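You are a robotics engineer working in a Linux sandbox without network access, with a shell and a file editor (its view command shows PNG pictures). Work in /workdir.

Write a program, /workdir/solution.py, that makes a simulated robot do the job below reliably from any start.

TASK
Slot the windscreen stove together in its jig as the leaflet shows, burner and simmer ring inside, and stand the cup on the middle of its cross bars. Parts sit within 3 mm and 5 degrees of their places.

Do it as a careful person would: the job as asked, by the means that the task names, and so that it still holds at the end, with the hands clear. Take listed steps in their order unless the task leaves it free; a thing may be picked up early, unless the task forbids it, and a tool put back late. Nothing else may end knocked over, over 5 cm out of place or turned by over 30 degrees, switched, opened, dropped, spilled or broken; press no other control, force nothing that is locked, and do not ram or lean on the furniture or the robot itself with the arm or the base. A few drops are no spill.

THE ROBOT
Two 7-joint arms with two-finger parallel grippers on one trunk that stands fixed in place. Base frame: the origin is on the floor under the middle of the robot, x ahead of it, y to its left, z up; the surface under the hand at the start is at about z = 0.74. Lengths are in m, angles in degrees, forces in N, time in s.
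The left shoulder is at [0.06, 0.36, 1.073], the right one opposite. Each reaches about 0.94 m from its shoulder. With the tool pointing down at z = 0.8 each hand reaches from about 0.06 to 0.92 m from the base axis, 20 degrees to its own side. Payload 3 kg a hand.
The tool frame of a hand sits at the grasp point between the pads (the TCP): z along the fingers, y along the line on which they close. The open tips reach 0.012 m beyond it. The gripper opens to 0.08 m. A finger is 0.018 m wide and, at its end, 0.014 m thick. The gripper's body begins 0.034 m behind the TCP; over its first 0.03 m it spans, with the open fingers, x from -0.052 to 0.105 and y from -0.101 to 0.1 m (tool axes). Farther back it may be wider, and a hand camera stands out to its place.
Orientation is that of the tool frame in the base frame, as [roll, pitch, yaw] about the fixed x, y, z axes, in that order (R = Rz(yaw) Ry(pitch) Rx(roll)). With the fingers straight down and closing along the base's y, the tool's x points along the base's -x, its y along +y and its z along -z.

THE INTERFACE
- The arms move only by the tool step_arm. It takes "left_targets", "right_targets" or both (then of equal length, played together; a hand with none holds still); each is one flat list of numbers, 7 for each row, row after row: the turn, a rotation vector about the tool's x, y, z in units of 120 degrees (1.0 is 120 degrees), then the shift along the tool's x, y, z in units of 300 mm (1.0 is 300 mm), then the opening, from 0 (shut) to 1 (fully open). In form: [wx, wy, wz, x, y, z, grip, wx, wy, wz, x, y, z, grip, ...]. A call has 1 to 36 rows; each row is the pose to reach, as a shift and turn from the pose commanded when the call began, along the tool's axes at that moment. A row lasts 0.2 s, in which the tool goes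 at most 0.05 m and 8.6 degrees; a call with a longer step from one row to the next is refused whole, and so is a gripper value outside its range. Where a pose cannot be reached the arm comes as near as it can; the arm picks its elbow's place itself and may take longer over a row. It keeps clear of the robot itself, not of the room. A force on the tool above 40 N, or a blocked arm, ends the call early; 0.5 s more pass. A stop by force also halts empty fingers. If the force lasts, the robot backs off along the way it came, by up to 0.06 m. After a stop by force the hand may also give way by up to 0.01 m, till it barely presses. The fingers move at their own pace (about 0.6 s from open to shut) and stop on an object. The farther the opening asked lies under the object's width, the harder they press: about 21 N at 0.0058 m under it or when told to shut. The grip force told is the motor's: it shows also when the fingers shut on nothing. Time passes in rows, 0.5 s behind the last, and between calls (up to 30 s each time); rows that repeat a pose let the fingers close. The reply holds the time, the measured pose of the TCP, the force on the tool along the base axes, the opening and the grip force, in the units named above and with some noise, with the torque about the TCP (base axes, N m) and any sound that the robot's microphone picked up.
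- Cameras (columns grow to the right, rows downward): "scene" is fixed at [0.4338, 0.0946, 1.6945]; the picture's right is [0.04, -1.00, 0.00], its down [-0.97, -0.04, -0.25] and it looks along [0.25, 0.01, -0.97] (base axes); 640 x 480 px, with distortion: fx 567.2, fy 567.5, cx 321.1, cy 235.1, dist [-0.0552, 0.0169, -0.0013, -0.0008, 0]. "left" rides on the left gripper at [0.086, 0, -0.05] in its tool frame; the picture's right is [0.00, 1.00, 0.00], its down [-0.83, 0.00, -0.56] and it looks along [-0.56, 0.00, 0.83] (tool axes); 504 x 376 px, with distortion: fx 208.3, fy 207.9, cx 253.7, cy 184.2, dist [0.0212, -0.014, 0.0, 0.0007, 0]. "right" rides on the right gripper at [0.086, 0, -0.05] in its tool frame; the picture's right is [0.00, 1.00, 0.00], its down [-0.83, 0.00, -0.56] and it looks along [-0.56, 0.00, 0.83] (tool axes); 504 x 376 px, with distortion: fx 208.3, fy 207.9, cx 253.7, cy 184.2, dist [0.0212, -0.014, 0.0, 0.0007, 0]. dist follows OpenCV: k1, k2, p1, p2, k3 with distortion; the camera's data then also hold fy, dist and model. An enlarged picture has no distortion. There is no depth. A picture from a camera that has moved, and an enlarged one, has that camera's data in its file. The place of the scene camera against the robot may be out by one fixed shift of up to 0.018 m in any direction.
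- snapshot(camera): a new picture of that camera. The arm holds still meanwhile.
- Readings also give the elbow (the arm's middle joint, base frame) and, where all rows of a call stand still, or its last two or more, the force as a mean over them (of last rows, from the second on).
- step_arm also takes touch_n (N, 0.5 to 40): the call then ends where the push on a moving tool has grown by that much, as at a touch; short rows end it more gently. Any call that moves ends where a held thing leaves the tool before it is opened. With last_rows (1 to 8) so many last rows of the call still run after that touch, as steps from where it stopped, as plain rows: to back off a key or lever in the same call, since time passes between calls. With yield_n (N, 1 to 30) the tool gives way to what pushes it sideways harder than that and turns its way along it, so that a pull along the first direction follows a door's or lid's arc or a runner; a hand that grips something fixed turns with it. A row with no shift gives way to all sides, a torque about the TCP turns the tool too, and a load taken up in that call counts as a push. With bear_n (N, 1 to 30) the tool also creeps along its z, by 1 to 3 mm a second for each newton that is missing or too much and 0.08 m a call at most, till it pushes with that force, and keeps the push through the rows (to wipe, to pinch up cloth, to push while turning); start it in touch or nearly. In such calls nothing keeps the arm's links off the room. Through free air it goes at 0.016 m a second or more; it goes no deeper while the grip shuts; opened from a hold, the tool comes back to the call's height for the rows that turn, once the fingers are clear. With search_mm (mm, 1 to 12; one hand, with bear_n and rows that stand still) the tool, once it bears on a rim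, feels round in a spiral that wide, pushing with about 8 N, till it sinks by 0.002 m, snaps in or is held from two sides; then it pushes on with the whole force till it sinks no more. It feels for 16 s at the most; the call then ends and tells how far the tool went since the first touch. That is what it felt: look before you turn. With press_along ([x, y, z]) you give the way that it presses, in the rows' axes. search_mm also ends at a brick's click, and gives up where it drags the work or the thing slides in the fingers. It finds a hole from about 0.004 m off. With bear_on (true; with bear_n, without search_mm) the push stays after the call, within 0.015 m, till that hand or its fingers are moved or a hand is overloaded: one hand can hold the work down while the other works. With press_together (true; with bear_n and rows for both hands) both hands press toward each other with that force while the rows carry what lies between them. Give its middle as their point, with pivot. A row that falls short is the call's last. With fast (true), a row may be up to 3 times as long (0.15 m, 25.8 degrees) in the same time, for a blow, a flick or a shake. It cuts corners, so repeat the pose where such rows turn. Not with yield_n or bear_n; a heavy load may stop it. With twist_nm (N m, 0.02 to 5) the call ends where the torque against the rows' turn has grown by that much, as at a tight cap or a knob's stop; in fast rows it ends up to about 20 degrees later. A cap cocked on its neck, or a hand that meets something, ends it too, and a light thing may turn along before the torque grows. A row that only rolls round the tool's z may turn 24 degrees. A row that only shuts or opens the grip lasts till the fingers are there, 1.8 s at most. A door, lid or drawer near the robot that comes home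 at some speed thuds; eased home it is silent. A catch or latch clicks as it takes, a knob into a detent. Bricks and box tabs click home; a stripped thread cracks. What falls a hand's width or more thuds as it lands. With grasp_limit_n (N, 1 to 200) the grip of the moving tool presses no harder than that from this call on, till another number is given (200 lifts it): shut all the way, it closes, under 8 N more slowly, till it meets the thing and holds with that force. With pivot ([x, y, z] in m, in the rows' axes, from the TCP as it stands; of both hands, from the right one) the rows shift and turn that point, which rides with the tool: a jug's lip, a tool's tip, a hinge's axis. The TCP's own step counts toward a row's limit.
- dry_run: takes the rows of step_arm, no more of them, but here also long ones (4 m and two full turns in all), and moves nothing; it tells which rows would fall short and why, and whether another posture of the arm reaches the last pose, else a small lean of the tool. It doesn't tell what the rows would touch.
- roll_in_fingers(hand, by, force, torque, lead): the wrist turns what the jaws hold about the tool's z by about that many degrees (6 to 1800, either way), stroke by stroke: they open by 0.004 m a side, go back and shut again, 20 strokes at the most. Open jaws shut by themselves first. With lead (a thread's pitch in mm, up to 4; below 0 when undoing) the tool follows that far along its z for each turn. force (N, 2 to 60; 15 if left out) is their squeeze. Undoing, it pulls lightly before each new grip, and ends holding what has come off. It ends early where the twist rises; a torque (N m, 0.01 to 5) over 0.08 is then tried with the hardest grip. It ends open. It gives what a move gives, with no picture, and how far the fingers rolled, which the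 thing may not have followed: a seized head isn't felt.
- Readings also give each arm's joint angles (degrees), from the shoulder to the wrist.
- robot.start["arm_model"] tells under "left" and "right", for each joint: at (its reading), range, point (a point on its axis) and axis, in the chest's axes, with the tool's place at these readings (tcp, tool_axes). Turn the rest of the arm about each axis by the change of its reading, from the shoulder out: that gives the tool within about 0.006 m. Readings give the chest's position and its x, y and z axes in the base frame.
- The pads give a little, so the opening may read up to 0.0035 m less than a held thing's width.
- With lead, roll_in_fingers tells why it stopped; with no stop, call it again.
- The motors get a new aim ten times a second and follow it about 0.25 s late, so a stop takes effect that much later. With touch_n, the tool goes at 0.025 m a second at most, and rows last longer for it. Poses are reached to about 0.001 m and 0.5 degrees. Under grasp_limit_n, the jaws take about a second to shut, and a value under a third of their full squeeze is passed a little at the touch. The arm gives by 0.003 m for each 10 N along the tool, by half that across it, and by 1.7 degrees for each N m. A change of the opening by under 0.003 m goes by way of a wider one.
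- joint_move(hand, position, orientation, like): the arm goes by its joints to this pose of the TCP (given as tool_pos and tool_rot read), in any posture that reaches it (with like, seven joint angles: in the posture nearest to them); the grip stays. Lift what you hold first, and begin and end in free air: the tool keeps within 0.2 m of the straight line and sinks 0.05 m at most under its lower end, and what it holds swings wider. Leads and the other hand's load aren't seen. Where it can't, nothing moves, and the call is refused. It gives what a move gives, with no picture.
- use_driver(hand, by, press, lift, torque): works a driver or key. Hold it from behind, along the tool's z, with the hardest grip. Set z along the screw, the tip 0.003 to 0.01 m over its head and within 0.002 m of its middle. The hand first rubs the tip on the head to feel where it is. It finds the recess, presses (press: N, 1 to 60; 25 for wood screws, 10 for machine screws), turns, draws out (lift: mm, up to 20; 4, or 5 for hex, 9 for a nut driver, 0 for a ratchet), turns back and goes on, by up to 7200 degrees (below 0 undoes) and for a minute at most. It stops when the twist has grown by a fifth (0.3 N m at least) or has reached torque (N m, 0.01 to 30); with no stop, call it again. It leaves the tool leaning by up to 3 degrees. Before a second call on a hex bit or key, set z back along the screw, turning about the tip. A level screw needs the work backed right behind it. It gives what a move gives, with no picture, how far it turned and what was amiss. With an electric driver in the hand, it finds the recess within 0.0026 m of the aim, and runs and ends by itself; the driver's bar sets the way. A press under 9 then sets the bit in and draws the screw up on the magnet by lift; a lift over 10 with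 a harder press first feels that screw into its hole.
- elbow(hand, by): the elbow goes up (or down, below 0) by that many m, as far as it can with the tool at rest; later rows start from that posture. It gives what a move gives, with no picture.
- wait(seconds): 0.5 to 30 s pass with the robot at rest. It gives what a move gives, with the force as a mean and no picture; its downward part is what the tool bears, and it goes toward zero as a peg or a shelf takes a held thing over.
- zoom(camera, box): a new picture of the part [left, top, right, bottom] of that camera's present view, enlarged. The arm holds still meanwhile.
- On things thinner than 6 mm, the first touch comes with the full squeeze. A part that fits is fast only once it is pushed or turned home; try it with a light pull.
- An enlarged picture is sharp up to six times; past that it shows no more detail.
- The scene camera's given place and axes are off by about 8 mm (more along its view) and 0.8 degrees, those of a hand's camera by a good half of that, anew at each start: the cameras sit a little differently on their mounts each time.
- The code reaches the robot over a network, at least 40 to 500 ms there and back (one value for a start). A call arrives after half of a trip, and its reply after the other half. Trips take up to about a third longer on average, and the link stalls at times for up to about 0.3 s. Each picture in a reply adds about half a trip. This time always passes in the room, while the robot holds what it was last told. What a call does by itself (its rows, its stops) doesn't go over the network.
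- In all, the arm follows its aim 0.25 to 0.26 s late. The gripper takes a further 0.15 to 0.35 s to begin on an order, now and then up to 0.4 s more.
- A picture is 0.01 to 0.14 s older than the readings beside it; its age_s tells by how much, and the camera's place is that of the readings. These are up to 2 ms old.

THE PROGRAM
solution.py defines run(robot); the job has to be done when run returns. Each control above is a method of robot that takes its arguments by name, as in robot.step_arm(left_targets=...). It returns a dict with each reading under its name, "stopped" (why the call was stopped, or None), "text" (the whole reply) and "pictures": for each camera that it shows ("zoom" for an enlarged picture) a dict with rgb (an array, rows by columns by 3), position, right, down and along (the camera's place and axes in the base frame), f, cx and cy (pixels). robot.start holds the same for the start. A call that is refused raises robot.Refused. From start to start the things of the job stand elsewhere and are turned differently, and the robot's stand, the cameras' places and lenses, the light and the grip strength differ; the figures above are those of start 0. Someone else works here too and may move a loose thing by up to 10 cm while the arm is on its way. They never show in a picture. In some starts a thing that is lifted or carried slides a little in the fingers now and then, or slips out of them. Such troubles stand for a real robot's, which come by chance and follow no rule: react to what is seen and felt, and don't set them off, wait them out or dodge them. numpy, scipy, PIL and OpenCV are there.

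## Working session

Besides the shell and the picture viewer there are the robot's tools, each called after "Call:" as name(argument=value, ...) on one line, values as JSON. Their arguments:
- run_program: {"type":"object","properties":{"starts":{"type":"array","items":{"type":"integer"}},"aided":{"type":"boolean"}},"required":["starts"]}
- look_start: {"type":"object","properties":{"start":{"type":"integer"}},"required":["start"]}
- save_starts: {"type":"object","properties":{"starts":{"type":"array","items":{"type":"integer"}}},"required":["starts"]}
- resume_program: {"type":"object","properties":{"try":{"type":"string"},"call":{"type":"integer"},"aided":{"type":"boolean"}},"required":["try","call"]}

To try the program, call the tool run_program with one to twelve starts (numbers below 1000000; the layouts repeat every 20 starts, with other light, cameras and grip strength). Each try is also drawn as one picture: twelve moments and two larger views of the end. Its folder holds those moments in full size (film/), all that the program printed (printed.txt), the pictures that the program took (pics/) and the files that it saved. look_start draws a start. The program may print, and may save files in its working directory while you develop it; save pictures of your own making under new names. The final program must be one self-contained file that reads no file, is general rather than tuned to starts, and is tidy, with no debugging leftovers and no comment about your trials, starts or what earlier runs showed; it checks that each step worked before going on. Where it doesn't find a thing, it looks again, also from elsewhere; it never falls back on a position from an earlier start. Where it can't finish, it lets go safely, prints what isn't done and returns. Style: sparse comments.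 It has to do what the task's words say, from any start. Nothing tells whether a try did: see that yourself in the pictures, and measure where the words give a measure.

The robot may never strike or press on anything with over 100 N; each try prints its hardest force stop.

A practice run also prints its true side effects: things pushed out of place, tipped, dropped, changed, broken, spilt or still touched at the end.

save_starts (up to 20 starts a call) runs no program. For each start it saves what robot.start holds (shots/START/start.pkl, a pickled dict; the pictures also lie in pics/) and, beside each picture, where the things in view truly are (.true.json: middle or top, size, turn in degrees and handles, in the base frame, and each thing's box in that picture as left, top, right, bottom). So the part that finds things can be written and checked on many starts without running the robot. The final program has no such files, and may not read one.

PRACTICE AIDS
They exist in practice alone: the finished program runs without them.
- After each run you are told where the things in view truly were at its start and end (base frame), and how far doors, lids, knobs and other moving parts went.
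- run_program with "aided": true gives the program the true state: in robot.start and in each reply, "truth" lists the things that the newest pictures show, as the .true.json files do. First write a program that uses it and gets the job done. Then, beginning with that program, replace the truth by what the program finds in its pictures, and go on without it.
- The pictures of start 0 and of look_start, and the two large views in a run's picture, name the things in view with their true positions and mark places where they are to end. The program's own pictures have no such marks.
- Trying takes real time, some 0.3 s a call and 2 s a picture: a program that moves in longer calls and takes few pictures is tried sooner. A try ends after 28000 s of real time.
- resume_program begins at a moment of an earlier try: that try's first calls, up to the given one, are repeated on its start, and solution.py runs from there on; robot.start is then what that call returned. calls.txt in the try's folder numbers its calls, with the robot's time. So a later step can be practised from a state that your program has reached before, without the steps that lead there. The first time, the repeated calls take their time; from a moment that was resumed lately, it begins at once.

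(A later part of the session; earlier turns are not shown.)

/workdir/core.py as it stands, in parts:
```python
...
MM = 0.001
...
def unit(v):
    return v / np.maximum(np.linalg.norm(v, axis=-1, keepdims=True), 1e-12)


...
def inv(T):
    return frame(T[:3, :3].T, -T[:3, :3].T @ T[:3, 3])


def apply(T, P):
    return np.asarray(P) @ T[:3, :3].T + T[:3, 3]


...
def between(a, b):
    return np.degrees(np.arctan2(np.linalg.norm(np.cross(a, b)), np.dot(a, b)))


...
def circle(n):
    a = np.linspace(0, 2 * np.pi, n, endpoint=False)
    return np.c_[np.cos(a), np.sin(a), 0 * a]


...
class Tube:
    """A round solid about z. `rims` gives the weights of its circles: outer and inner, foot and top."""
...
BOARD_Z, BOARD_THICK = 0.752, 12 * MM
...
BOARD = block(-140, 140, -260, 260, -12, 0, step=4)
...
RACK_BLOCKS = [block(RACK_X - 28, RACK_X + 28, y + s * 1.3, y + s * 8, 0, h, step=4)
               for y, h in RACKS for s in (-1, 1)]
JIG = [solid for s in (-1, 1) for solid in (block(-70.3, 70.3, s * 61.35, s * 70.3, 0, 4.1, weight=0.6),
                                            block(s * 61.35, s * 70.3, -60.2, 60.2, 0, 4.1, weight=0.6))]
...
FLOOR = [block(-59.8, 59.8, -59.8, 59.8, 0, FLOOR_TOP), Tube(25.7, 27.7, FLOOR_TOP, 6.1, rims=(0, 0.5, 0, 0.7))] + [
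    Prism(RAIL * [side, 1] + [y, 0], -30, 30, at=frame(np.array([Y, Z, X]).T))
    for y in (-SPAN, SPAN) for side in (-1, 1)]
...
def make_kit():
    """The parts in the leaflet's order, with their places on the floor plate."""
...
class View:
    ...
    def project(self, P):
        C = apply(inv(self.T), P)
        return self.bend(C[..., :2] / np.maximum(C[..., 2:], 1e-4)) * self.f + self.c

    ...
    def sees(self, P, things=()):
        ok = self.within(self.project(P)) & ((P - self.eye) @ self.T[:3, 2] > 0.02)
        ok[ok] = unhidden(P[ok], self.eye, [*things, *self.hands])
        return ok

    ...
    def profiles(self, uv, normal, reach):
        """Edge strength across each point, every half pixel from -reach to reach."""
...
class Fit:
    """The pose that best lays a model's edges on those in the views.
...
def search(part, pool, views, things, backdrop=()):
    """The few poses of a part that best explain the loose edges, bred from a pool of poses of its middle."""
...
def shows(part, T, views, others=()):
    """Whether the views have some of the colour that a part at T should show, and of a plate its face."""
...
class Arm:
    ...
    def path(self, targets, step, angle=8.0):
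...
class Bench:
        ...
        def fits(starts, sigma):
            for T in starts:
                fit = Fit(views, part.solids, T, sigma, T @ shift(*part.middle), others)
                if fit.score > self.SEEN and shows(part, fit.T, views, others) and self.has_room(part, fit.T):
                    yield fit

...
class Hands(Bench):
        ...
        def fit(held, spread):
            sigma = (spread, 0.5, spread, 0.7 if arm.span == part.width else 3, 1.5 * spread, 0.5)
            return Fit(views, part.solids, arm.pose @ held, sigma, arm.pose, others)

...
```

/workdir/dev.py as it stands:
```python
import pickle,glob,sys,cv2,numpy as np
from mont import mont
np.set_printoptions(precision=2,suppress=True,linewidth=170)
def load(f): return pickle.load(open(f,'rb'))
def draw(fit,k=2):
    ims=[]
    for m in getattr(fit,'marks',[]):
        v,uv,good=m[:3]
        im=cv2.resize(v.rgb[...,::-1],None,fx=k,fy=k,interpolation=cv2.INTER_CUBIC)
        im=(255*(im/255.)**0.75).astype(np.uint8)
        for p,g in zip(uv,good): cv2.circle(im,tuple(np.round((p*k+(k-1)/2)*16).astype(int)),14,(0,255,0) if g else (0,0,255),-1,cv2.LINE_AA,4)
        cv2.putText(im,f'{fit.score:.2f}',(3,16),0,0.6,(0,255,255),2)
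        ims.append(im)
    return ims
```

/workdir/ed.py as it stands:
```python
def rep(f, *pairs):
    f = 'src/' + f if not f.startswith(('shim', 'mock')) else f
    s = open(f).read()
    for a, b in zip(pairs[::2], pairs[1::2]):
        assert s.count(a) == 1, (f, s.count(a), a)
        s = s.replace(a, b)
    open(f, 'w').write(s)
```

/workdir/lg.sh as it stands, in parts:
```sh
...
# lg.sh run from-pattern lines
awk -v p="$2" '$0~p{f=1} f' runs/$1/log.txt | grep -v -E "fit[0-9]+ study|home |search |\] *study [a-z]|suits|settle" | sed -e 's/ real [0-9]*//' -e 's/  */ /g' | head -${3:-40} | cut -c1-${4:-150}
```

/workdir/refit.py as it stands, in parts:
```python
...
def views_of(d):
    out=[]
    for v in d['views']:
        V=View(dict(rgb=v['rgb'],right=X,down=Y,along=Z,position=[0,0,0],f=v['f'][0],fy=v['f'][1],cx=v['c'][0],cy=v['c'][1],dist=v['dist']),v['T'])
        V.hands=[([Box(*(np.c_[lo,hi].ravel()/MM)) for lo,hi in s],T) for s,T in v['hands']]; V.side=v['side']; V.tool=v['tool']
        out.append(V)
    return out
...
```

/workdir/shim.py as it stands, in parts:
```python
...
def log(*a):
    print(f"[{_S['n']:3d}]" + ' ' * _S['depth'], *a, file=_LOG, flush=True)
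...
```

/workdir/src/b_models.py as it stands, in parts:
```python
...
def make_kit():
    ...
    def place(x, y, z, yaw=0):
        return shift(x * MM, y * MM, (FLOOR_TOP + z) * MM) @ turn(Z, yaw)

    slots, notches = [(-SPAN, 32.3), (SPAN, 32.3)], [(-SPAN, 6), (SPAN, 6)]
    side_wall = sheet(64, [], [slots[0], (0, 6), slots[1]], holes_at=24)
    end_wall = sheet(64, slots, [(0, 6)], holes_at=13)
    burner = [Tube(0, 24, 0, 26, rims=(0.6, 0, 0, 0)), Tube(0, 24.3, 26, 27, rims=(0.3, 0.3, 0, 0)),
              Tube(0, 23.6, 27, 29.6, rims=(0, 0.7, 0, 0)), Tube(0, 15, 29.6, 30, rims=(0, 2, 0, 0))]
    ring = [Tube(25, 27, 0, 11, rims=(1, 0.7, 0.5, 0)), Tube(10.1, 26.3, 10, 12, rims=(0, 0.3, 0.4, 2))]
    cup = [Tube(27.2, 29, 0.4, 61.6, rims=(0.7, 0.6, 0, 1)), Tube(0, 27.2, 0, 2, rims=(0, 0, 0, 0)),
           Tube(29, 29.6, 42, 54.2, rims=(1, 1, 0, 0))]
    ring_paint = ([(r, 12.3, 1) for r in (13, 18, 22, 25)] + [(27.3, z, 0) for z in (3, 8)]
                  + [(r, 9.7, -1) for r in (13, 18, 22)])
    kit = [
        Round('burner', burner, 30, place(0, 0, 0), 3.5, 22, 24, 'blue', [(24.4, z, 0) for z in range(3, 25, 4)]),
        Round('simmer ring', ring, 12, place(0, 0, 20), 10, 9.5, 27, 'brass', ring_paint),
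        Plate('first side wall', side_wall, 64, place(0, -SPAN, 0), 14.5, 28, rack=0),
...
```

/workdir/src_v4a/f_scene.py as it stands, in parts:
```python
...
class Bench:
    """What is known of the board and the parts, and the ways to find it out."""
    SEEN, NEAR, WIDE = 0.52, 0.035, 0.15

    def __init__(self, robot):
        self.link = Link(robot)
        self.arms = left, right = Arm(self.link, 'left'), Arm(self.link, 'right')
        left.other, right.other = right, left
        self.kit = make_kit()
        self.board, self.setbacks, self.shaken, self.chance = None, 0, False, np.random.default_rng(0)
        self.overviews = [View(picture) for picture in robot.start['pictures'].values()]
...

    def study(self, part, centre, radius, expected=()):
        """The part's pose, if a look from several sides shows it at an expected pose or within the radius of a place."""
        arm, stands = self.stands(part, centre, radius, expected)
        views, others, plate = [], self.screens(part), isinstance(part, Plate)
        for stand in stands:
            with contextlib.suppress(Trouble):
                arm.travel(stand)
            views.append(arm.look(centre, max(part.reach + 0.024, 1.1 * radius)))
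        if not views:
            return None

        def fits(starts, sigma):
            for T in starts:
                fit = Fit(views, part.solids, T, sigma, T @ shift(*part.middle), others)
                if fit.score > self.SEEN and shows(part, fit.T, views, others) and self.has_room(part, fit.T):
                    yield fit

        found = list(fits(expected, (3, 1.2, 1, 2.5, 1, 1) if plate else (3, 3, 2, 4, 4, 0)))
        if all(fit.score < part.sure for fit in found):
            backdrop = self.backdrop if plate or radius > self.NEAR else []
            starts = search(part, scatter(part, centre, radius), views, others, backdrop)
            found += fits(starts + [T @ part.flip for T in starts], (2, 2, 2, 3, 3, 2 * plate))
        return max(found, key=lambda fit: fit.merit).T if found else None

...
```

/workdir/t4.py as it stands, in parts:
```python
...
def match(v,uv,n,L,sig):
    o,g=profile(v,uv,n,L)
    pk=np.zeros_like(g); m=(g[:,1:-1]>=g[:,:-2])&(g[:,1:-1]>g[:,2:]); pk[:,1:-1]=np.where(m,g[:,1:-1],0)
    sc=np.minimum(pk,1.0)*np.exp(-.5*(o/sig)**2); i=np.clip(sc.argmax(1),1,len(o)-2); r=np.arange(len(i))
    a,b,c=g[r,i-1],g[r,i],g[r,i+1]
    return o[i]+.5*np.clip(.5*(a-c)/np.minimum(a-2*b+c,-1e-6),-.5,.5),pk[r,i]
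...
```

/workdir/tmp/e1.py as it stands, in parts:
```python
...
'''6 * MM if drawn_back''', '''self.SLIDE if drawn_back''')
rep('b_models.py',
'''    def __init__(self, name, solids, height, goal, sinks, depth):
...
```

```bash
cd /workdir && awk '/^\[2(3[5-9]|[4-9][0-9])\]/' runs/032_start57/log.txt | grep -E "study|TRUTH|search" | sed -e 's/ real [0-9]*//' -e 's/  */ /g' | cut -c1-150 | head -90
```

```text
[238] fit101 study 0.25 m-120 0.22/172 0.27/194 d [4.8 6.9 5.2 8.1 -11.5 0.0] mid [2.0 -8.2 23.0 -9.2 -14.5 -125.4]
[238] search 9 burner 32250 0.6s
[238] fit102 study 0.11 m-80 0.22/69 0.11/116 d [-0.4 -0.2 -2.4 7.4 -4.2 0.0] mid [7.0 48.3 29.8 60.9 30.1 -63.0]
[238] fit103 study 0.50 m-3 0.52/76 0.37/33 d [-0.9 -0.4 2.2 -1.3 -1.7 0.0] mid [6.9 34.3 1.2 8.0 151.8 96.3]
[238] fit104 study 0.36 m-11 0.54/75 0.28/39 d [2.8 1.9 -4.3 -1.9 0.8 0.0] mid [2.2 29.0 7.3 -9.1 -149.2 -95.9]
[238] fit105 study 0.32 m-7 0.58/16 0.25/29 d [-1.9 -4.1 -2.6 3.0 -0.0 0.0] mid [20.7 30.0 -5.9 7.7 89.9 -152.4]
[238] fit106 study 0.45 m-12 0.54/132 0.10/38 d [0.8 -1.0 -0.0 -5.0 4.6 0.0] mid [6.1 46.1 30.9 -68.7 -103.3 -75.4]
[238] fit107 study 0.26 m-23 0.46/38 0.18/80 d [-1.3 2.7 5.3 3.0 0.6 0.0] mid [4.8 29.0 7.5 66.5 1.9 -4.1]
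[238] fit108 study 0.29 m-18 0.53/24 0.23/80 d [-0.7 0.9 1.2 1.1 -0.9 0.0] mid [4.2 31.2 4.8 64.5 1.0 -7.1]
[238] fit109 study 0.00 m-inf d [0.0 0.0 0.0 0.0 0.0 0.0] mid [19.1 25.9 -8.6 -115.8 -3.5 -5.9]
[238] study -> False
[241] study burner [-0.7 0.1 -0.2] 0.15 0 t 486.7
[247] search 10 burner 245000 2.4s
[247] fit110 study 0.38 m-4 0.07/14 0.87/14 0.07/14 d [-1.1 -2.0 2.8 0.5 -1.1 0.0] mid [65.7 117.5 -18.4 -40.9 -120.7 -94.7]
[247] fit111 study 0.57 m8 0.46/128 0.53/130 0.75/120 d [-4.2 -1.0 -4.5 -0.2 -3.7 0.0] mid [64.5 121.7 -7.4 58.5 53.9 -74.3]
[247] fit112 study 0.42 m-29 0.38/110 0.51/113 0.29/91 d [-4.5 0.3 -4.8 1.8 -4.8 0.0] mid [64.6 121.9 -7.7 59.1 52.5 -75.4]
[247] fit113 study 0.38 m-4 0.07/14 0.72/14 0.07/14 d [-1.1 -1.9 2.7 0.8 -0.9 0.0] mid [64.5 117.3 -18.2 -38.4 -123.6 -95.8]
[247] fit114 study 0.68 m22 0.56/60 0.61/60 0.84/46 d [-0.0 1.9 -4.4 -1.9 -0.6 0.0] mid [67.1 120.0 -15.0 72.3 23.8 -31.0]
[247] fit115 study 0.38 m-17 0.37/42 0.26/70 0.39/76 d [-1.0 0.5 0.3 0.3 -2.3 0.0] mid [66.2 116.4 -11.4 -79.2 -83.3 -63.9]
[247] fit116 study 0.41 m-7 0.11/19 0.52/41 0.15/47 d [-2.9 -0.4 0.6 -0.0 -0.1 0.0] mid [64.2 116.1 -14.1 -77.2 -81.6 -65.2]
[247] fit117 study 0.70 m20 0.63/44 0.63/44 0.84/26 d [0.3 1.4 -4.2 -3.2 -0.5 0.0] mid [65.7 119.4 -15.4 71.1 21.4 -28.6]
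[247] study -> False
[252] study burner [-0.7 0.1 -0.2] 0.15 0 t 512.2
[259] search 11 burner 245000 2.1s
[259] fit118 study 0.66 m19 0.21/59 0.56/105 0.82/100 d [1.5 -2.0 -0.6 -0.9 -0.2 0.0] mid [63.5 117.3 -9.4 -31.9 108.7 110.5]
[259] fit119 study 0.62 m21 0.29/125 0.63/175 0.72/190 d [-0.2 3.4 -0.7 -0.1 0.5 0.0] mid [63.9 117.1 0.2 -41.5 -100.6 -100.1]
[259] fit120 study 0.64 m16 0.29/60 0.56/104 0.82/99 d [1.2 -1.7 -0.5 -0.6 0.1 0.0] mid [64.8 117.3 -9.8 -32.3 108.1 110.0]
[259] fit121 study 0.60 m10 0.36/129 0.74/159 0.36/39 d [-2.4 0.2 -1.5 -1.2 -1.7 0.0] mid [61.9 146.2 -0.2 -7.7 121.7 124.0]
[259] fit122 study 0.68 m32 0.49/125 0.74/117 0.79/123 d [-0.8 -2.5 -3.9 -1.5 0.9 0.0] mid [64.3 121.8 -9.4 85.7 -23.9 25.7]
[259] fit123 study 0.65 m38 0.42/178 0.79/162 0.76/177 d [-0.4 3.4 -4.5 -1.8 -1.4 0.0] mid [63.4 122.3 0.6 82.1 34.9 -35.7]
[259] fit124 study 0.69 m36 0.49/128 0.76/121 0.76/127 d [-0.3 -1.6 -4.1 -1.8 1.1 0.0] mid [65.4 121.9 -9.3 85.8 -24.6 26.1]
[259] fit125 study 0.63 m19 0.42/122 0.59/140 0.83/114 d [-0.5 -4.7 -0.0 4.1 -0.1 0.0] mid [59.7 147.6 -5.5 93.7 -5.3 7.1]
[259] study -> False
[259] study burner [-0.8 -0.2 17.9] 0.035 1 t 528.3
[263] fit126 study 0.22 m-130 0.18/171 0.28/197 d [5.2 6.5 5.2 7.3 -12.2 0.0] mid [1.5 -8.2 23.0 -10.4 -14.1 -125.3]
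[263] search 12 burner 32250 0.6s
[263] fit127 study 0.29 m-8 0.31/14 0.25/30 d [3.9 4.5 -2.3 -2.4 1.2 0.0] mid [19.3 30.2 -5.8 61.1 -1.2 2.2]
[263] fit128 study 0.29 m-8 0.38/15 0.28/27 d [3.9 4.4 -2.6 -2.0 0.9 0.0] mid [19.3 30.1 -6.1 61.4 -2.3 1.8]
[263] fit129 study 0.33 m-6 0.56/14 0.17/33 d [1.8 3.6 -2.8 -2.6 -0.4 0.0] mid [20.7 29.9 -6.2 61.1 -5.3 1.9]
[263] fit130 study 0.00 m-inf 0.49/13 0.00/4 d [1.2 2.4 -1.6 -4.9 -3.6 -0.0] mid [19.7 28.7 -6.7 58.8 -7.2 -0.2]
[263] fit131 study 0.00 m-inf d [0.0 0.0 0.0 0.0 0.0 0.0] mid [15.5 26.1 -8.9 -2.3 151.1 93.6]
[263] fit132 study 0.00 m-inf d [0.0 0.0 0.0 0.0 0.0 0.0] mid [15.5 25.8 -9.1 -2.0 150.6 93.2]
[263] fit133 study 0.00 m-inf d [0.0 0.0 0.0 0.0 0.0 0.0] mid [19.0 25.8 -8.3 -3.3 148.9 92.5]
[263] fit134 study 0.00 m-inf d [0.0 0.0 0.0 0.0 0.0 0.0] mid [18.6 26.1 -8.2 -3.0 149.6 93.0]
[263] study -> False
[263] study simmer ring [-0.8 -0.2 27.6] 0.035 1 t 540.3
[267] fit135 study 0.48 m-37 0.44/271 0.53/263 d [0.0 -0.1 1.6 0.1 6.2 0.0] mid [-0.9 -0.1 29.2 -0.3 -0.5 -59.9]
[267] search 13 simmer ring 32250 0.6s
[267] fit136 study 0.45 m-39 0.40/226 0.50/225 d [-0.4 1.4 0.7 -7.8 -3.1 0.0] mid [-0.5 -0.5 28.0 17.8 -19.0 -172.8]
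[267] fit137 study 0.51 m-16 0.48/229 0.56/232 d [-0.3 1.1 0.8 -8.0 -5.5 0.0] mid [-0.7 -0.3 28.0 13.8 -14.7 -174.5]
[267] fit138 study 0.37 m-61 0.33/219 0.44/206 d [0.6 0.2 -2.5 -4.3 3.5 0.0] mid [-1.0 0.0 28.6 -10.1 -32.5 -124.5]
[267] fit139 study 0.39 m-55 0.35/220 0.43/201 d [0.4 0.4 -3.5 -4.5 3.1 0.0] mid [-1.1 0.0 28.6 -11.4 -32.7 -123.8]
[267] fit140 study 0.42 m-29 0.38/153 0.44/151 d [0.2 1.1 -1.1 5.1 -1.0 0.0] mid [-0.8 -0.1 28.2 163.6 7.6 20.1]
[267] fit141 study 0.37 m-39 0.35/151 0.42/154 d [0.1 1.0 -1.1 3.6 -0.6 0.0] mid [-0.9 -0.1 28.2 164.8 6.6 20.6]
[267] fit142 study 0.38 m-36 0.23/156 0.57/138 d [-0.0 0.2 2.2 -1.9 8.0 0.0] mid [-0.7 0.6 28.6 133.3 69.0 -2.3]
[267] fit143 study 0.38 m-36 0.25/156 0.51/137 d [0.1 0.4 3.2 -2.0 8.2 0.0] mid [-0.8 0.6 28.7 132.7 69.9 -2.7]
[267] study -> False
[270] study simmer ring [1.1 -18.1 -0.2] 0.035 0 t 549.3
[274] search 14 simmer ring 32250 0.6s
[274] fit144 study 0.56 m6 0.68/196 0.45/268 d [-0.4 1.0 -2.2 -7.9 -4.8 0.0] mid [-0.9 0.0 29.1 2.3 1.0 18.9]
[274] fit145 study 0.40 m-9 0.18/61 0.69/19 d [7.0 1.3 -1.0 3.4 0.4 0.0] mid [-8.7 -45.4 0.3 67.2 -57.0 65.3]
[274] fit146 study 0.55 m-0 0.48/72 0.71/24 d [0.8 0.9 0.0 -1.4 1.6 0.0] mid [1.0 -44.4 1.7 76.2 -42.0 46.5]
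[274] fit147 study 0.00 m-inf 1.00/2 d [1.1 1.2 -4.1 2.1 -4.2 -0.0] mid [-0.6 -52.5 -10.5 -96.8 7.4 5.4]
[274] fit148 study 0.59 m7 0.60/104 0.56/161 d [0.2 0.7 2.5 10.1 -4.5 0.0] mid [-0.7 -0.1 28.8 29.6 -176.6 -0.2]
[274] fit149 study 0.27 m-10 0.37/23 0.21/49 d [0.7 -1.2 -3.6 3.1 -3.5 0.0] mid [-7.8 -51.2 -7.0 -62.5 82.6 67.8]
[274] fit150 study 0.55 m-0 0.54/70 0.53/43 d [-0.8 0.9 0.9 1.5 1.6 0.0] mid [1.0 -43.4 1.6 -53.7 98.0 88.0]
[274] fit151 study 0.00 m-inf 0.00/2 0.00/16 d [0.0 0.0 0.0 0.0 0.0 0.0] mid [-1.1 -48.1 -9.9 2.6 -110.5 130.1]
[274] study -> [-0.7 -0.1 28.8 29.6 -176.6 -0.2]
[280] study burner [-0.8 -0.2 17.9] 0.035 1 t 584.0
[284] fit153 study 0.24 m-127 0.25/202 0.21/207 d [2.6 -2.6 -1.5 -18.2 7.7 0.0] mid [-4.5 -0.7 16.4 -2.7 25.1 -124.8]
[284] search 15 burner 32250 0.6s
[284] fit154 study 0.30 m-55 0.34/179 0.24/166 d [1.9 -0.1 0.1 2.9 -2.1 0.0] mid [15.0 2.6 21.5 50.9 43.9 85.3]
[284] fit155 study 0.33 m-38 0.38/162 0.29/148 d [0.8 0.3 0.0 2.4 -1.2 0.0] mid [18.8 2.6 15.8 57.6 38.3 99.1]
[284] fit156 study 0.34 m-42 0.32/182 0.35/158 d [2.8 0.6 0.3 2.4 -1.6 0.0] mid [14.3 3.9 23.0 51.1 44.0 87.0]
[284] fit157 study 0.32 m-47 0.37/169 0.28/161 d [0.4 0.4 -0.1 2.6 -1.9 0.0] mid [18.1 2.4 16.3 58.8 38.2 98.6]
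[284] fit158 study 0.22 m-42 0.23/149 0.18/118 d [-3.6 -0.3 -0.1 -1.2 -1.8 0.0] mid [14.9 4.3 21.6 96.9 -88.5 -55.8]
[284] fit159 study 0.21 m-40 0.22/140 0.16/112 d [-1.8 1.4 0.2 -0.8 -1.1 0.0] mid [17.9 3.2 16.9 111.0 -77.2 -63.1]
[284] fit160 study 0.21 m-43 0.23/154 0.16/117 d [-3.1 -0.9 -0.1 -0.8 -2.0 0.0] mid [14.8 4.4 21.7 98.2 -87.3 -56.6]
[284] fit161 study 0.21 m-40 0.24/140 0.18/112 d [-1.6 1.1 -0.0 -0.7 -1.0 0.0] mid [17.6 3.2 17.2 110.9 -77.0 -63.3]
[284] study -> False
[284] study simmer ring [-0.7 -0.1 28.8] 0.035 1 t 593.7
[288] fit162 study 0.61 m15 0.57/179 0.62/134 d [0.2 0.2 -0.1 -0.4 0.0 0.0] mid [-1.0 0.1 28.8 29.5 -176.5 -0.8]
[288] search 16 simmer ring 32250 0.6s
[288] fit163 study 0.50 m-25 0.44/280 0.53/223 d [0.6 0.5 -1.1 2.5 -2.1 0.0] mid [-1.3 0.2 29.5 -0.0 1.1 -29.5]
[288] fit164 study 0.34 m-33 0.31/134 0.28/79 d [0.7 -0.3 -0.0 2.0 -0.7 0.0] mid [0.3 0.9 24.5 25.4 145.0 29.6]
[288] fit165 study 0.25 m-44 0.22/112 0.23/83 d [1.0 -0.0 -2.3 2.5 -1.8 0.0] mid [0.1 1.3 24.4 24.4 148.4 33.9]
[288] fit166 study 0.27 m-44 0.28/128 0.25/83 d [0.6 -0.4 -1.9 2.9 -2.8 0.0] mid [0.2 1.3 24.3 23.1 146.8 33.4]
[288] fit167 study 0.63 m20 0.62/180 0.63/133 d [-0.9 0.5 1.7 -2.4 -2.0 0.0] mid [-1.0 0.1 28.9 -45.6 -172.9 0.2]
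[288] fit168 study 0.51 m-9 0.66/141 0.30/91 d [1.5 1.4 -1.4 -2.7 -0.7 0.0] mid [3.2 2.0 25.1 21.6 -30.1 -19.4]
[288] fit169 study 0.42 m-28 0.45/167 0.37/106 d [0.4 1.5 1.4 -5.6 5.0 0.0] mid [1.9 2.4 24.9 23.1 -19.1 -16.9]
```

```bash
cd /workdir && awk '/^\[(19[6-9]|2[0-3][0-9])\]/' runs/032_start57/log.txt | grep -E "study|TRUTH|search" | sed -e 's/ real [0-9]*//' -e 's/  */ /g' | cut -c1-150 | grep -v "fit.* 0\.[0-3][0-9] m" | head -60; grep -E "inspect" runs/032_start57/log.txt | cut -c1-150
```

```text
[196] TRUTH brass cross bar [19.4 -52.9 119.9] 2 62.0
[197] TRUTH silver side wall [0.3 -45.0 34.8] 1 0.0
[197] TRUTH brass cross bar [-12.2 -155.1 0.8] 90 -130.0
[208] study brass cross bar [32.5 -92.4 -0.1] 0.15 0 t 420.8
[214] search 6 brass cross bar 245000 2.2s
[214] fit77 study 0.96 m146 0.97/166 0.92/169 0.97/167 d [-0.3 -0.5 0.0 1.2 0.1 0.5] mid [-12.7 -155.2 0.6 47.2 -101.1 -95.1]
[214] fit78 study 0.77 m76 0.80/161 0.73/160 0.75/156 d [0.3 -0.5 -0.0 -1.0 0.1 -0.5] mid [-12.7 -155.2 0.7 80.7 37.4 40.0]
[214] study -> [-12.7 -155.2 0.6 47.2 -101.1 -95.1]
[214] study brass cross bar [-12.7 -155.2 0.6] 0.035 2 t 433.9
[218] fit79 study 0.97 m107 0.97/167 0.98/165 d [-0.3 -0.3 -0.3 -3.9 -0.0 0.3] mid [-12.3 -155.1 0.4 45.2 -97.3 -97.8]
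[218] fit80 study 0.76 m51 0.74/165 0.79/161 d [0.4 -0.2 0.3 3.9 -0.0 -0.4] mid [-12.3 -155.1 0.5 84.0 39.2 38.7]
[218] study -> [-12.3 -155.1 0.4 45.2 -97.3 -97.8]
[218] study cup [115.2 -284.9 25.2] 0.035 1 t 445.2
[222] fit81 study 0.82 m140 0.78/305 0.85/295 d [0.1 -0.5 0.4 -0.9 -0.3 0.0] mid [115.2 -285.5 25.5 14.7 1.4 -9.9]
[222] study -> [115.2 -285.5 25.5 14.7 1.4 -9.9]
[222] study second end wall [-45.9 0.4 35.0] 0.035 1 t 453.2
[226] fit82 study 0.73 m83 0.78/307 0.67/335 d [0.4 0.1 -0.2 0.0 0.0 0.0] mid [-46.0 0.7 34.8 0.1 0.3 90.1]
[226] search 7 second end wall 32250 0.5s
[226] fit83 study 0.72 m83 0.78/307 0.67/341 d [-0.5 0.1 0.6 0.3 -1.2 0.6] mid [-46.0 0.7 34.8 -0.0 0.4 90.1]
[226] fit84 study 0.74 m94 0.78/307 0.70/353 d [-0.3 0.4 1.0 0.6 -0.4 -0.3] mid [-46.0 0.7 34.7 0.1 0.4 90.1]
[226] fit85 study 0.74 m90 0.78/307 0.68/353 d [-1.1 0.2 0.2 0.9 -1.0 -0.0] mid [-46.0 0.7 34.8 0.0 0.4 90.1]
[226] fit86 study 0.74 m92 0.78/307 0.68/354 d [-1.3 0.2 0.9 0.2 -0.4 -0.3] mid [-46.0 0.7 34.8 0.1 0.4 90.1]
[226] fit87 study 0.44 m-56 0.50/345 0.37/345 d [0.2 0.2 -0.9 -0.3 -1.6 -0.9] mid [-46.1 1.0 35.1 127.7 -126.8 -0.4]
[226] fit88 study 0.43 m-60 0.50/347 0.36/350 d [0.0 0.5 -1.3 -0.5 -0.7 -0.0] mid [-46.1 1.0 35.1 127.7 -126.7 -0.4]
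[226] fit89 study 0.44 m-55 0.50/345 0.38/343 d [0.8 0.3 -0.5 -0.9 -1.4 -0.4] mid [-46.1 1.0 35.0 127.7 -126.7 -0.5]
[226] fit90 study 0.44 m-54 0.49/345 0.38/341 d [1.0 0.3 -1.2 -0.2 -0.7 0.0] mid [-46.1 0.9 35.1 127.7 -126.7 -0.4]
[226] study -> [-46.0 0.7 34.7 0.1 0.4 90.1]
[226] study first end wall [45.6 0.8 34.4] 0.035 1 t 462.1
[230] fit91 study 0.85 m162 0.84/325 0.84/340 d [0.3 0.6 -0.3 -2.0 0.1 -0.0] mid [46.2 0.5 34.0 -1.5 1.4 -90.1]
[230] study -> [46.2 0.5 34.0 -1.5 1.4 -90.1]
[230] study simmer ring [-0.9 -0.3 28.6] 0.035 1 t 469.7
[234] fit92 study 0.46 m-41 0.41/247 0.49/244 d [0.3 0.2 -0.0 -0.3 -0.2 0.0] mid [-1.0 -0.1 28.6 -0.3 0.0 81.2]
[234] search 8 simmer ring 32250 0.6s
[234] fit93 study 0.48 m-17 0.48/169 0.43/159 d [0.2 -0.1 -1.3 -0.9 10.0 0.0] mid [-0.9 -0.0 27.2 86.5 150.1 -6.5]
[234] fit97 study 0.55 m-1 0.55/254 0.53/241 d [0.1 -0.1 1.6 1.1 11.1 0.0] mid [-0.8 -0.2 27.6 -3.6 -6.1 -59.8]
[234] fit98 study 0.49 m-22 0.45/229 0.53/212 d [1.2 -0.3 -1.4 5.9 13.4 0.0] mid [-0.7 -0.5 27.4 -10.2 -12.3 -69.4]
[234] fit99 study 0.47 m-31 0.41/230 0.51/214 d [1.3 -0.4 -1.6 5.6 13.1 0.0] mid [-0.7 -0.6 27.4 -10.9 -13.9 -69.4]
[234] fit100 study 0.48 m-24 0.40/221 0.55/203 d [1.6 -0.4 -2.3 5.6 11.9 0.0] mid [-0.8 -0.5 27.5 -12.6 -12.4 -70.1]
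[234] study -> [-0.8 -0.2 27.6 -3.6 -6.1 -59.8]
[234] study burner [-0.8 -0.2 17.9] 0.035 1 t 476.9
[238] search 9 burner 32250 0.6s
[238] fit103 study 0.50 m-3 0.52/76 0.37/33 d [-0.9 -0.4 2.2 -1.3 -1.7 0.0] mid [6.9 34.3 1.2 8.0 151.8 96.3]
[238] fit106 study 0.45 m-12 0.54/132 0.10/38 d [0.8 -1.0 -0.0 -5.0 4.6 0.0] mid [6.1 46.1 30.9 -68.7 -103.3 -75.4]
[238] study -> False
[ 54]  fit49 inspect 0.82 m129 0.73/244 0.88/246 d [0.3 0.1 -0.7 -0.9 -0.5 0.0] mid [-0.8 -0.2 17.9 -1.0 0.8 -126.2]
[ 80]  fit57 inspect 0.64 m45 0.32/255 0.97/241 d [0.1 0.8 0.2 0.1 0.6 0.0] mid [-0.9 -0.3 28.6 -0.2 0.4 81.2]
[109]  fit61 inspect 0.93 m192 0.99/230 0.91/427 d [-0.1 0.1 0.1 0.1 0.2 -0.2] mid [-0.0 -45.8 34.6 -0.1 0.1 0.0]
[135]  fit65 inspect 0.83 m170 0.78/398 0.86/445 d [-0.1 -0.5 -1.5 1.7 -0.0 -0.2] mid [0.3 45.5 35.2 1.5 -0.0 0.0]
[157]  fit69 inspect 0.88 m132 0.88/296 0.87/246 d [-1.2 -0.3 -0.7 0.1 -0.1 -0.0] mid [45.6 0.8 34.4 0.0 -0.1 -90.1]
[183]  fit73 inspect 0.87 m154 0.76/315 0.95/322 d [0.8 -0.1 1.3 0.1 0.0 -0.1] mid [-45.9 0.4 35.0 0.1 0.3 90.1]
```

```bash
cd /workdir && python3 -c "
import cv2, numpy as np
ims=[cv2.imread(f) for f in ['runs/032_start57/f092.jpg','runs/032_start57/f057.jpg']]
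ims=[cv2.resize(i,(1400,int(i.shape[0]*1400/i.shape[1]))) for i in ims]
cv2.imwrite('tmp/m.png',np.vstack(ims))"
```

```text
(no output)
```

View /workdir/tmp/m.png

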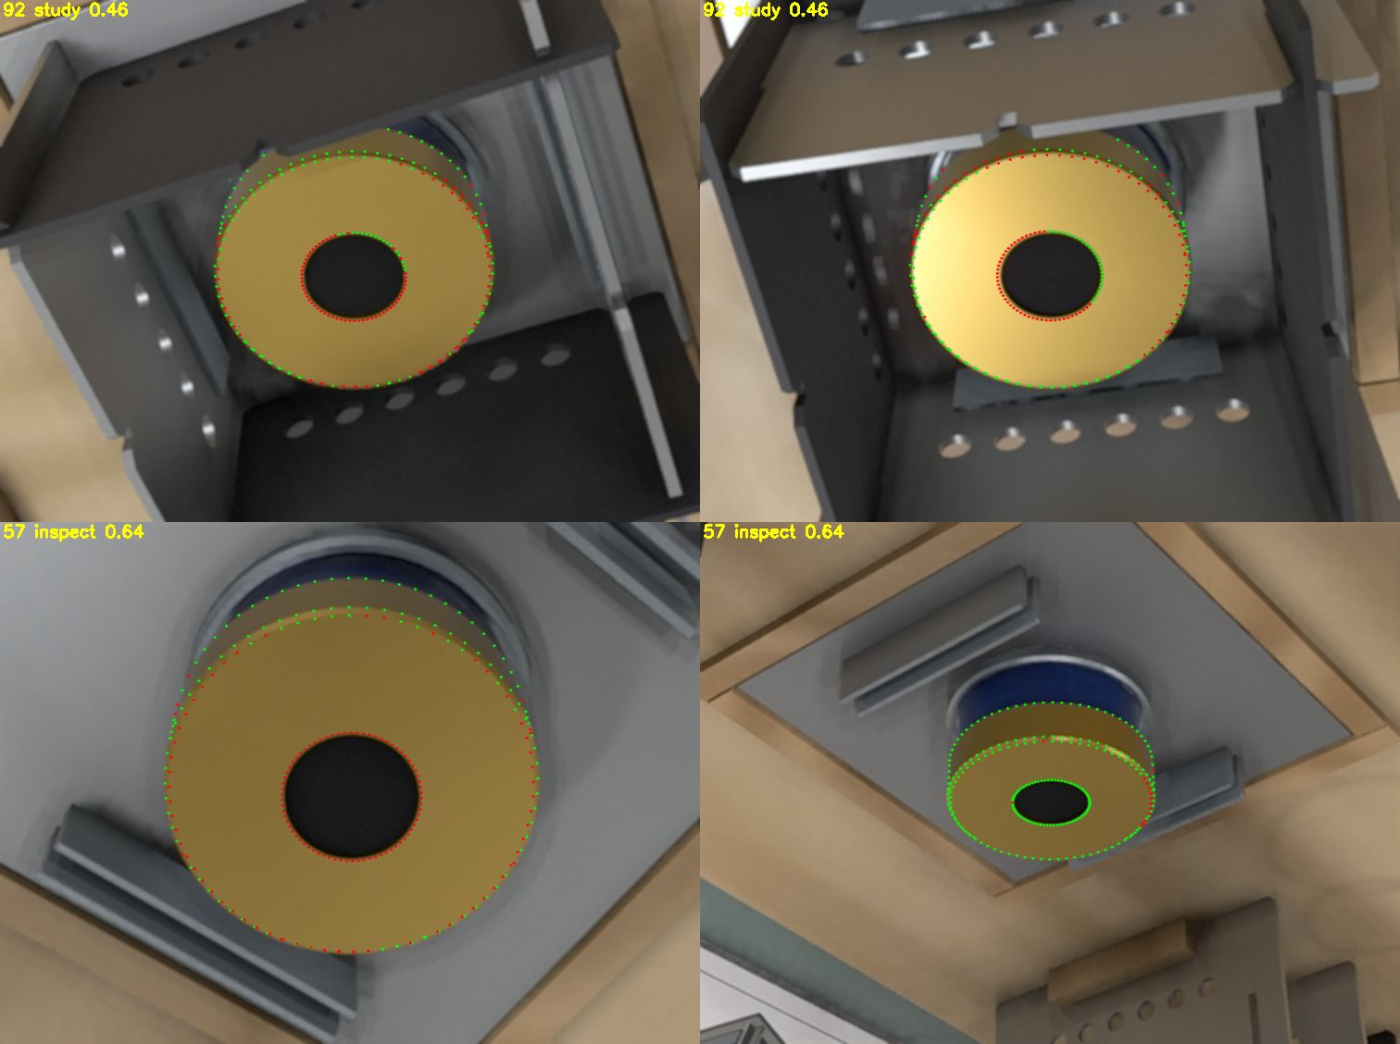

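```bash
cd /workdir && cat > t21.py <<'EOF'
import sys, glob, pickle, re
from core import *
from refit import views_of
from multiprocessing import Pool
kit = make_kit()
def one(f):
    try: d = pickle.load(open(f, 'rb'))
    except Exception: return
    if d.get('part') != 1 or 'board' not in d: return
    run = f.split('/')[1]; k = int(f[-7:-4])
    m = re.search(rf'fit{k} (\w+) ([\d.]+)', open(f'runs/{run}/log.txt').read())
    if not m or m[1] not in ('inspect', 'measure') and (m[1] != 'study' or float(m[2]) < .45): return
    T = d['T']; out = []
    for v in views_of(d):
        row = []
        for r, z in ((10.1, 12), (27, 0), (26.3, 12)):
            C = circle(72); P = apply(T, (C * r + Z * z) * MM); uv = v.project(P); n = v.project(apply(T, (C * (r + 1) + Z * z) * MM)) - uv
            s = np.linalg.norm(n, axis=1); G = v.profiles(uv, unit(n), 5); ok = (G.max(1) > .5) & v.sees(P + Z * MM * .5, [(kit[1].solids, T)])
            off = np.arange(-5, 5.1, .5)[G.argmax(1)]
            row += [off[ok].mean() if ok.sum() > 10 else np.nan]
            if r < 11: row += [s.mean(), np.median(G.max(1)), np.median((G > G.max(1, keepdims=True) / 2).sum(1)) / 2]
        out.append((v.side, *row))
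    return run, k, m[1], float(m[2]), out
if __name__ == '__main__':
    fs = sorted(glob.glob('runs/0[2-3]*/f*.pkl'))
    with Pool(4) as p: r = [x for x in p.map(one, fs, 20) if x]
    pickle.dump(r, open('tmp/ring.pkl', 'wb'))
    np.set_printoptions(precision=2, suppress=True, linewidth=200)
    for who in ('inspect', 'measure'):
        s = np.array([x[3] for x in r if x[2] == who]); print(who, len(s), np.percentile(s, [0, 2, 10, 25, 50, 75, 100]))
    A = np.array([o[1:] for x in r if x[2] == 'inspect' for o in x[4]])
    print('off px, px/mm, strength, fwhm, foot off, top off'); print(np.nanpercentile(A, [0, 5, 25, 50, 75, 95, 100], axis=0).T)
    ok = np.isfinite(A[:, 0]); M = np.c_[A[ok, 1], A[ok, 3], np.ones(ok.sum())]; c = np.linalg.lstsq(M, A[ok, 0], rcond=None)[0]; print(c, np.std(M @ c - A[ok, 0]), np.std(A[ok, 0]))
    for x in sorted((x for x in r if x[2] != 'study'), key=lambda x: x[3])[:14]: print(x[:4], [np.array(o[1:]) for o in x[4]])
EOF
OMP_NUM_THREADS=1 timeout 550 python3 t21.py
```

```text
inspect 56 [0.63 0.64 0.73 0.76 0.84 0.89 0.92]
measure 57 [0.69 0.7  0.81 0.84 0.88 0.89 0.92]
off px, px/mm, strength, fwhm, foot off, top off
[[-1.68 -1.37 -1.09 -0.76 -0.25 -0.05  0.1 ]
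 [ 2.11  2.18  2.21  3.48  4.83  4.88  5.11]
 [ 2.61  2.81  3.28  4.1   6.75  7.87  9.19]
 [ 2.5   2.5   2.5   3.    3.5   4.    4.  ]
 [-0.73 -0.57 -0.38 -0.15  0.37  0.93  1.23]
 [ 2.03  2.14  2.27  2.6   3.09  3.65  3.97]]
[-0.47 -0.57  2.73] 0.13993864211418866 0.460673978701446
('022_start57', 51, 'inspect', 0.63) [array([-1.68,  4.74,  5.45,  3.5 ,  0.54,  3.19]), array([-0.65,  2.22,  3.18,  3.5 , -0.13,  2.17])]
('022_start54', 31, 'inspect', 0.64) [array([-0.17,  2.19,  3.65,  3.25, -0.37,  2.42]), array([-1.59,  4.75,  4.32,  3.5 , -0.07,  3.03])]
('032_start57', 57, 'inspect', 0.64) [array([-1.61,  4.78,  5.41,  3.5 ,  0.02,  3.08]), array([-0.58,  2.22,  3.11,  3.5 , -0.12,  2.14])]
('021_start38', 32, 'measure', 0.69) [array([ nan, 2.32, 0.06, 4.5 , 0.69,  nan]), array([-0.96,  5.13, 11.57,  2.5 ,   nan,  2.41])]
('021_start32', 44, 'measure', 0.7) [array([-1.7 ,  4.81,  1.88,  3.  ,   nan,  2.51]), array([  nan,  3.72,  1.94,  3.  , -2.76,   nan])]
('022_start38', 34, 'measure', 0.7) [array([  nan,  2.32,  0.07,  1.5 , -0.79,  2.44]), array([-1.68,  5.09,  9.76,  2.5 ,   nan,  1.82])]
('032_start54', 37, 'inspect', 0.71) [array([-0.25,  2.21,  3.57,  3.5 , -0.21,  2.26]), array([-1.55,  4.71,  4.31,  3.25,  0.13,  2.92])]
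('021_start48', 35, 'inspect', 0.72) [array([-0.42,  2.2 ,  3.31,  3.5 , -0.1 ,  2.4 ]), array([-1.28,  4.87,  3.74,  3.5 , -0.31,  3.84])]
('023_start54', 31, 'inspect', 0.73) [array([-0.21,  2.18,  3.82,  3.5 , -0.29,  2.35]), array([-1.5 ,  4.69,  4.53,  3.5 , -0.04,  3.22])]
('022_start56', 40, 'inspect', 0.74) [array([-1.33,  4.71,  7.09,  3.  ,  0.5 ,  2.69]), array([-0.76,  2.21,  2.9 ,  4.  , -0.59,  2.31])]
('023_start48', 33, 'inspect', 0.74) [array([-0.35,  2.2 ,  3.28,  3.5 , -0.3 ,  2.4 ]), array([-1.38,  4.85,  3.82,  3.5 , -0.52,  3.75])]
('030_start48', 35, 'inspect', 0.74) [array([-0.41,  2.2 ,  3.34,  3.5 , -0.22,  2.34]), array([-1.26,  4.83,  3.84,  3.5 ,  0.27,  3.84])]
('023_start47', 39, 'inspect', 0.75) [array([-0.33,  2.18,  3.26,  3.5 , -0.19,  2.42]), array([-1.18,  4.83,  4.39,  3.  ,  0.25,  3.57])]
('030_start44', 37, 'inspect', 0.75) [array([-1.24,  4.71,  7.04,  3.  ,  0.54,  3.17]), array([-0.74,  2.16,  2.78,  4.  , -0.22,  2.03])]
```

```bash
cd /workdir && cat > t22.py <<'EOF'
import sys, glob, pickle, re
from core import *
from refit import views_of
from multiprocessing import Pool
kit = make_kit()
def ring(r, w=(0, 0.3, 0.4, 2)): return [Tube(25, 27, 0, 11, rims=(1, 0.7, 0.5, 0)), Tube(r, 26.3, 10, 12, rims=w)]
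V = [ring(10.1), ring(9.95), ring(9.85), ring(9.75)]
def one(f):
    try: d = pickle.load(open(f, 'rb'))
    except Exception: return
    if d.get('part') != 1 or 'board' not in d: return
    run = f.split('/')[1]; k = int(f[-7:-4])
    m = re.search(rf'fit{k} (\w+) ([\d.]+)', open(f'runs/{run}/log.txt').read())
    if not m or float(m[2]) < .4: return
    others = [([BOARD] + RACK_BLOCKS + JIG, d['board']), (FLOOR, d['board'])] + [(p.solids, Q) for i, (p, Q) in enumerate(zip(kit, d['poses'])) if Q is not None and i != d['part']]
    vs = views_of(d); fits = [Fit(vs, s, d['start'], d['sigma'], d['about'], others) for s in V]
    c = apply(inv(d['board']) @ fits[0].T, kit[1].middle) / MM
    kind = m[1] + ('_in' if m[1] == 'study' and np.linalg.norm(c - [0, 0, 29]) < 4 and fits[0].T[2, 2] > .99 else '')
    if kind == 'study' and abs(fits[0].T[2, 2]) > .9: kind += '_up' if fits[0].T[2, 2] > 0 else '_down'
    return run, k, kind, [f.score for f in fits], [(apply(f.T, kit[1].middle)[2] - BOARD_Z) / MM for f in fits], [between(f.T[:3, 2], Z) for f in fits]
if __name__ == '__main__':
    fs = sorted(glob.glob('runs/0[2-3]*/f*.pkl'))
    with Pool(4) as p: r = [x for x in p.map(one, fs, 20) if x]
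    np.set_printoptions(precision=2, suppress=True, linewidth=200)
    for who in sorted({x[2] for x in r}):
        s = np.array([x[3] for x in r if x[2] == who]); print(who, len(s)); print(np.percentile(s, [0, 5, 25, 50, 75, 100], axis=0).T)
        if who in ('inspect', 'study_in'):
            for i in (4, 5): s = np.array([x[i] for x in r if x[2] == who]); print(s.mean(0), s.std(0), s.max(0))
EOF
OMP_NUM_THREADS=1 timeout 570 python3 t22.py
```

```text
confirm 57
[[0.68 0.75 0.82 0.87 0.89 0.94]
 [0.81 0.87 0.9  0.93 0.94 0.98]
 [0.84 0.87 0.92 0.95 0.96 0.99]
 [0.82 0.86 0.93 0.94 0.96 0.98]]
inspect 56
[[0.63 0.69 0.76 0.84 0.89 0.92]
 [0.87 0.87 0.9  0.92 0.92 0.95]
 [0.86 0.88 0.91 0.93 0.94 0.95]
 [0.83 0.87 0.91 0.93 0.94 0.96]]
[28.97 28.94 28.94 28.98] [0.47 0.47 0.47 0.47] [30.43 30.43 30.45 30.48]
[0.55 0.39 0.51 0.79] [0.17 0.12 0.19 0.2 ] [1.07 0.71 0.95 1.24]
measure 57
[[0.69 0.78 0.84 0.88 0.89 0.92]
 [0.66 0.81 0.86 0.88 0.89 0.92]
 [0.63 0.8  0.85 0.86 0.87 0.91]
 [0.6  0.79 0.81 0.83 0.86 0.9 ]]
study 5
[[0.41 0.41 0.42 0.47 0.5  0.57]
 [0.38 0.39 0.42 0.47 0.5  0.51]
 [0.32 0.34 0.42 0.47 0.5  0.51]
 [0.31 0.33 0.42 0.47 0.5  0.53]]
study_down 18
[[0.44 0.45 0.5  0.56 0.59 0.88]
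 [0.45 0.46 0.5  0.55 0.59 0.86]
 [0.45 0.45 0.5  0.55 0.59 0.83]
 [0.43 0.44 0.5  0.56 0.6  0.79]]
study_in 183
[[0.44 0.54 0.69 0.79 0.88 0.96]
 [0.47 0.6  0.81 0.9  0.94 0.97]
 [0.5  0.64 0.87 0.92 0.94 0.98]
 [0.51 0.64 0.86 0.92 0.94 0.98]]
[29.17 29.17 29.18 29.22] [0.68 0.66 0.65 0.65] [31.25 31.21 31.2  31.24]
[1.09 0.61 0.49 0.74] [0.67 0.44 0.36 0.37] [3.24 2.2  2.21 2.45]
study_up 107
[[0.43 0.65 0.77 0.83 0.89 0.97]
 [0.46 0.72 0.86 0.9  0.94 0.98]
 [0.41 0.76 0.88 0.92 0.95 0.98]
 [0.41 0.78 0.88 0.91 0.94 0.97]]
```

```bash
cd /workdir && cat > tmp/e4.py <<'EOF'
import sys; sys.path.insert(0, '.')
from ed import rep
rep('b_models.py', 'Tube(10.1, 26.3', 'Tube(9.9, 26.3')
rep('f_scene.py',
'''    def study(self, part, centre, radius, expected=()):
''', '''    def study(self, part, centre, radius, expected=()):
''',
'''                if fit.score > self.SEEN and shows(''', '''                if fit.score > least and shows(''',
'''        if not views:
            return None
''', '''        if not views:
            return None
        # It takes a clear sight to move a part that is built in.
        least = self.CLEAR if part.placed else self.SEEN
''',
'''SEEN, NEAR, WIDE = 0.52, 0.035, 0.15''', '''SEEN, CLEAR, NEAR, WIDE = 0.52, 0.65, 0.035, 0.15''')
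EOF
python3 tmp/e4.py && ./build.sh && cat > t23.py <<'EOF'
import glob, re, collections, numpy as np
S = collections.defaultdict(list)
for f in sorted(glob.glob('runs/0[23]*/log.txt')):
    if f.split('/')[1] < '021': continue
    part = None
    for l in open(f):
        m = re.match(r'\[ *\d+\] *(build_in|set_aside) (.*?) t ', l)
        if m: part = m[2].replace('first ', '').replace('second ', '')
        m = re.search(r'fit\d+ (inspect|measure|confirm) ([\d.]+)', l)
        if m: S[part, m[1]].append(float(m[2]))
for k, v in sorted(S.items()): print(k, len(v), np.percentile(v, [0, 2, 10, 25, 50, 90]).round(2))
EOF
python3 t23.py
```

```text
('brass cross bar', 'confirm') 193 [0.   0.37 0.89 0.94 0.97 0.99]
('brass cross bar', 'inspect') 45 [0.87 0.88 0.9  0.93 0.95 0.98]
('brass cross bar', 'measure') 60 [0.8  0.81 0.85 0.89 0.93 0.97]
('burner', 'confirm') 66 [0.05 0.31 0.7  0.84 0.87 0.89]
('burner', 'inspect') 56 [0.79 0.79 0.82 0.84 0.88 0.9 ]
('burner', 'measure') 73 [0.2  0.21 0.61 0.75 0.82 0.86]
('cup', 'confirm') 57 [0.11 0.66 0.74 0.79 0.84 0.92]
('cup', 'inspect') 47 [0.64 0.68 0.7  0.72 0.75 0.81]
('cup', 'measure') 65 [0.22 0.24 0.67 0.7  0.74 0.81]
('end wall', 'confirm') 129 [0.   0.   0.82 0.89 0.92 0.99]
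('end wall', 'inspect') 110 [0.79 0.82 0.84 0.86 0.89 0.94]
('end wall', 'measure') 178 [0.48 0.6  0.82 0.85 0.87 0.9 ]
('red cross bar', 'confirm') 69 [0.17 0.27 0.85 0.95 0.98 1.  ]
('red cross bar', 'inspect') 45 [0.87 0.89 0.91 0.95 0.96 0.98]
('red cross bar', 'measure') 54 [0.37 0.38 0.83 0.88 0.9  0.95]
('side wall', 'confirm') 144 [0.54 0.64 0.76 0.81 0.86 0.95]
('side wall', 'inspect') 114 [0.73 0.74 0.83 0.86 0.89 0.94]
('side wall', 'measure') 140 [0.2  0.31 0.78 0.85 0.88 0.93]
('simmer ring', 'confirm') 58 [0.01 0.69 0.77 0.82 0.86 0.91]
('simmer ring', 'inspect') 56 [0.63 0.64 0.74 0.76 0.84 0.91]
('simmer ring', 'measure') 57 [0.69 0.7  0.81 0.84 0.88 0.9 ]
```

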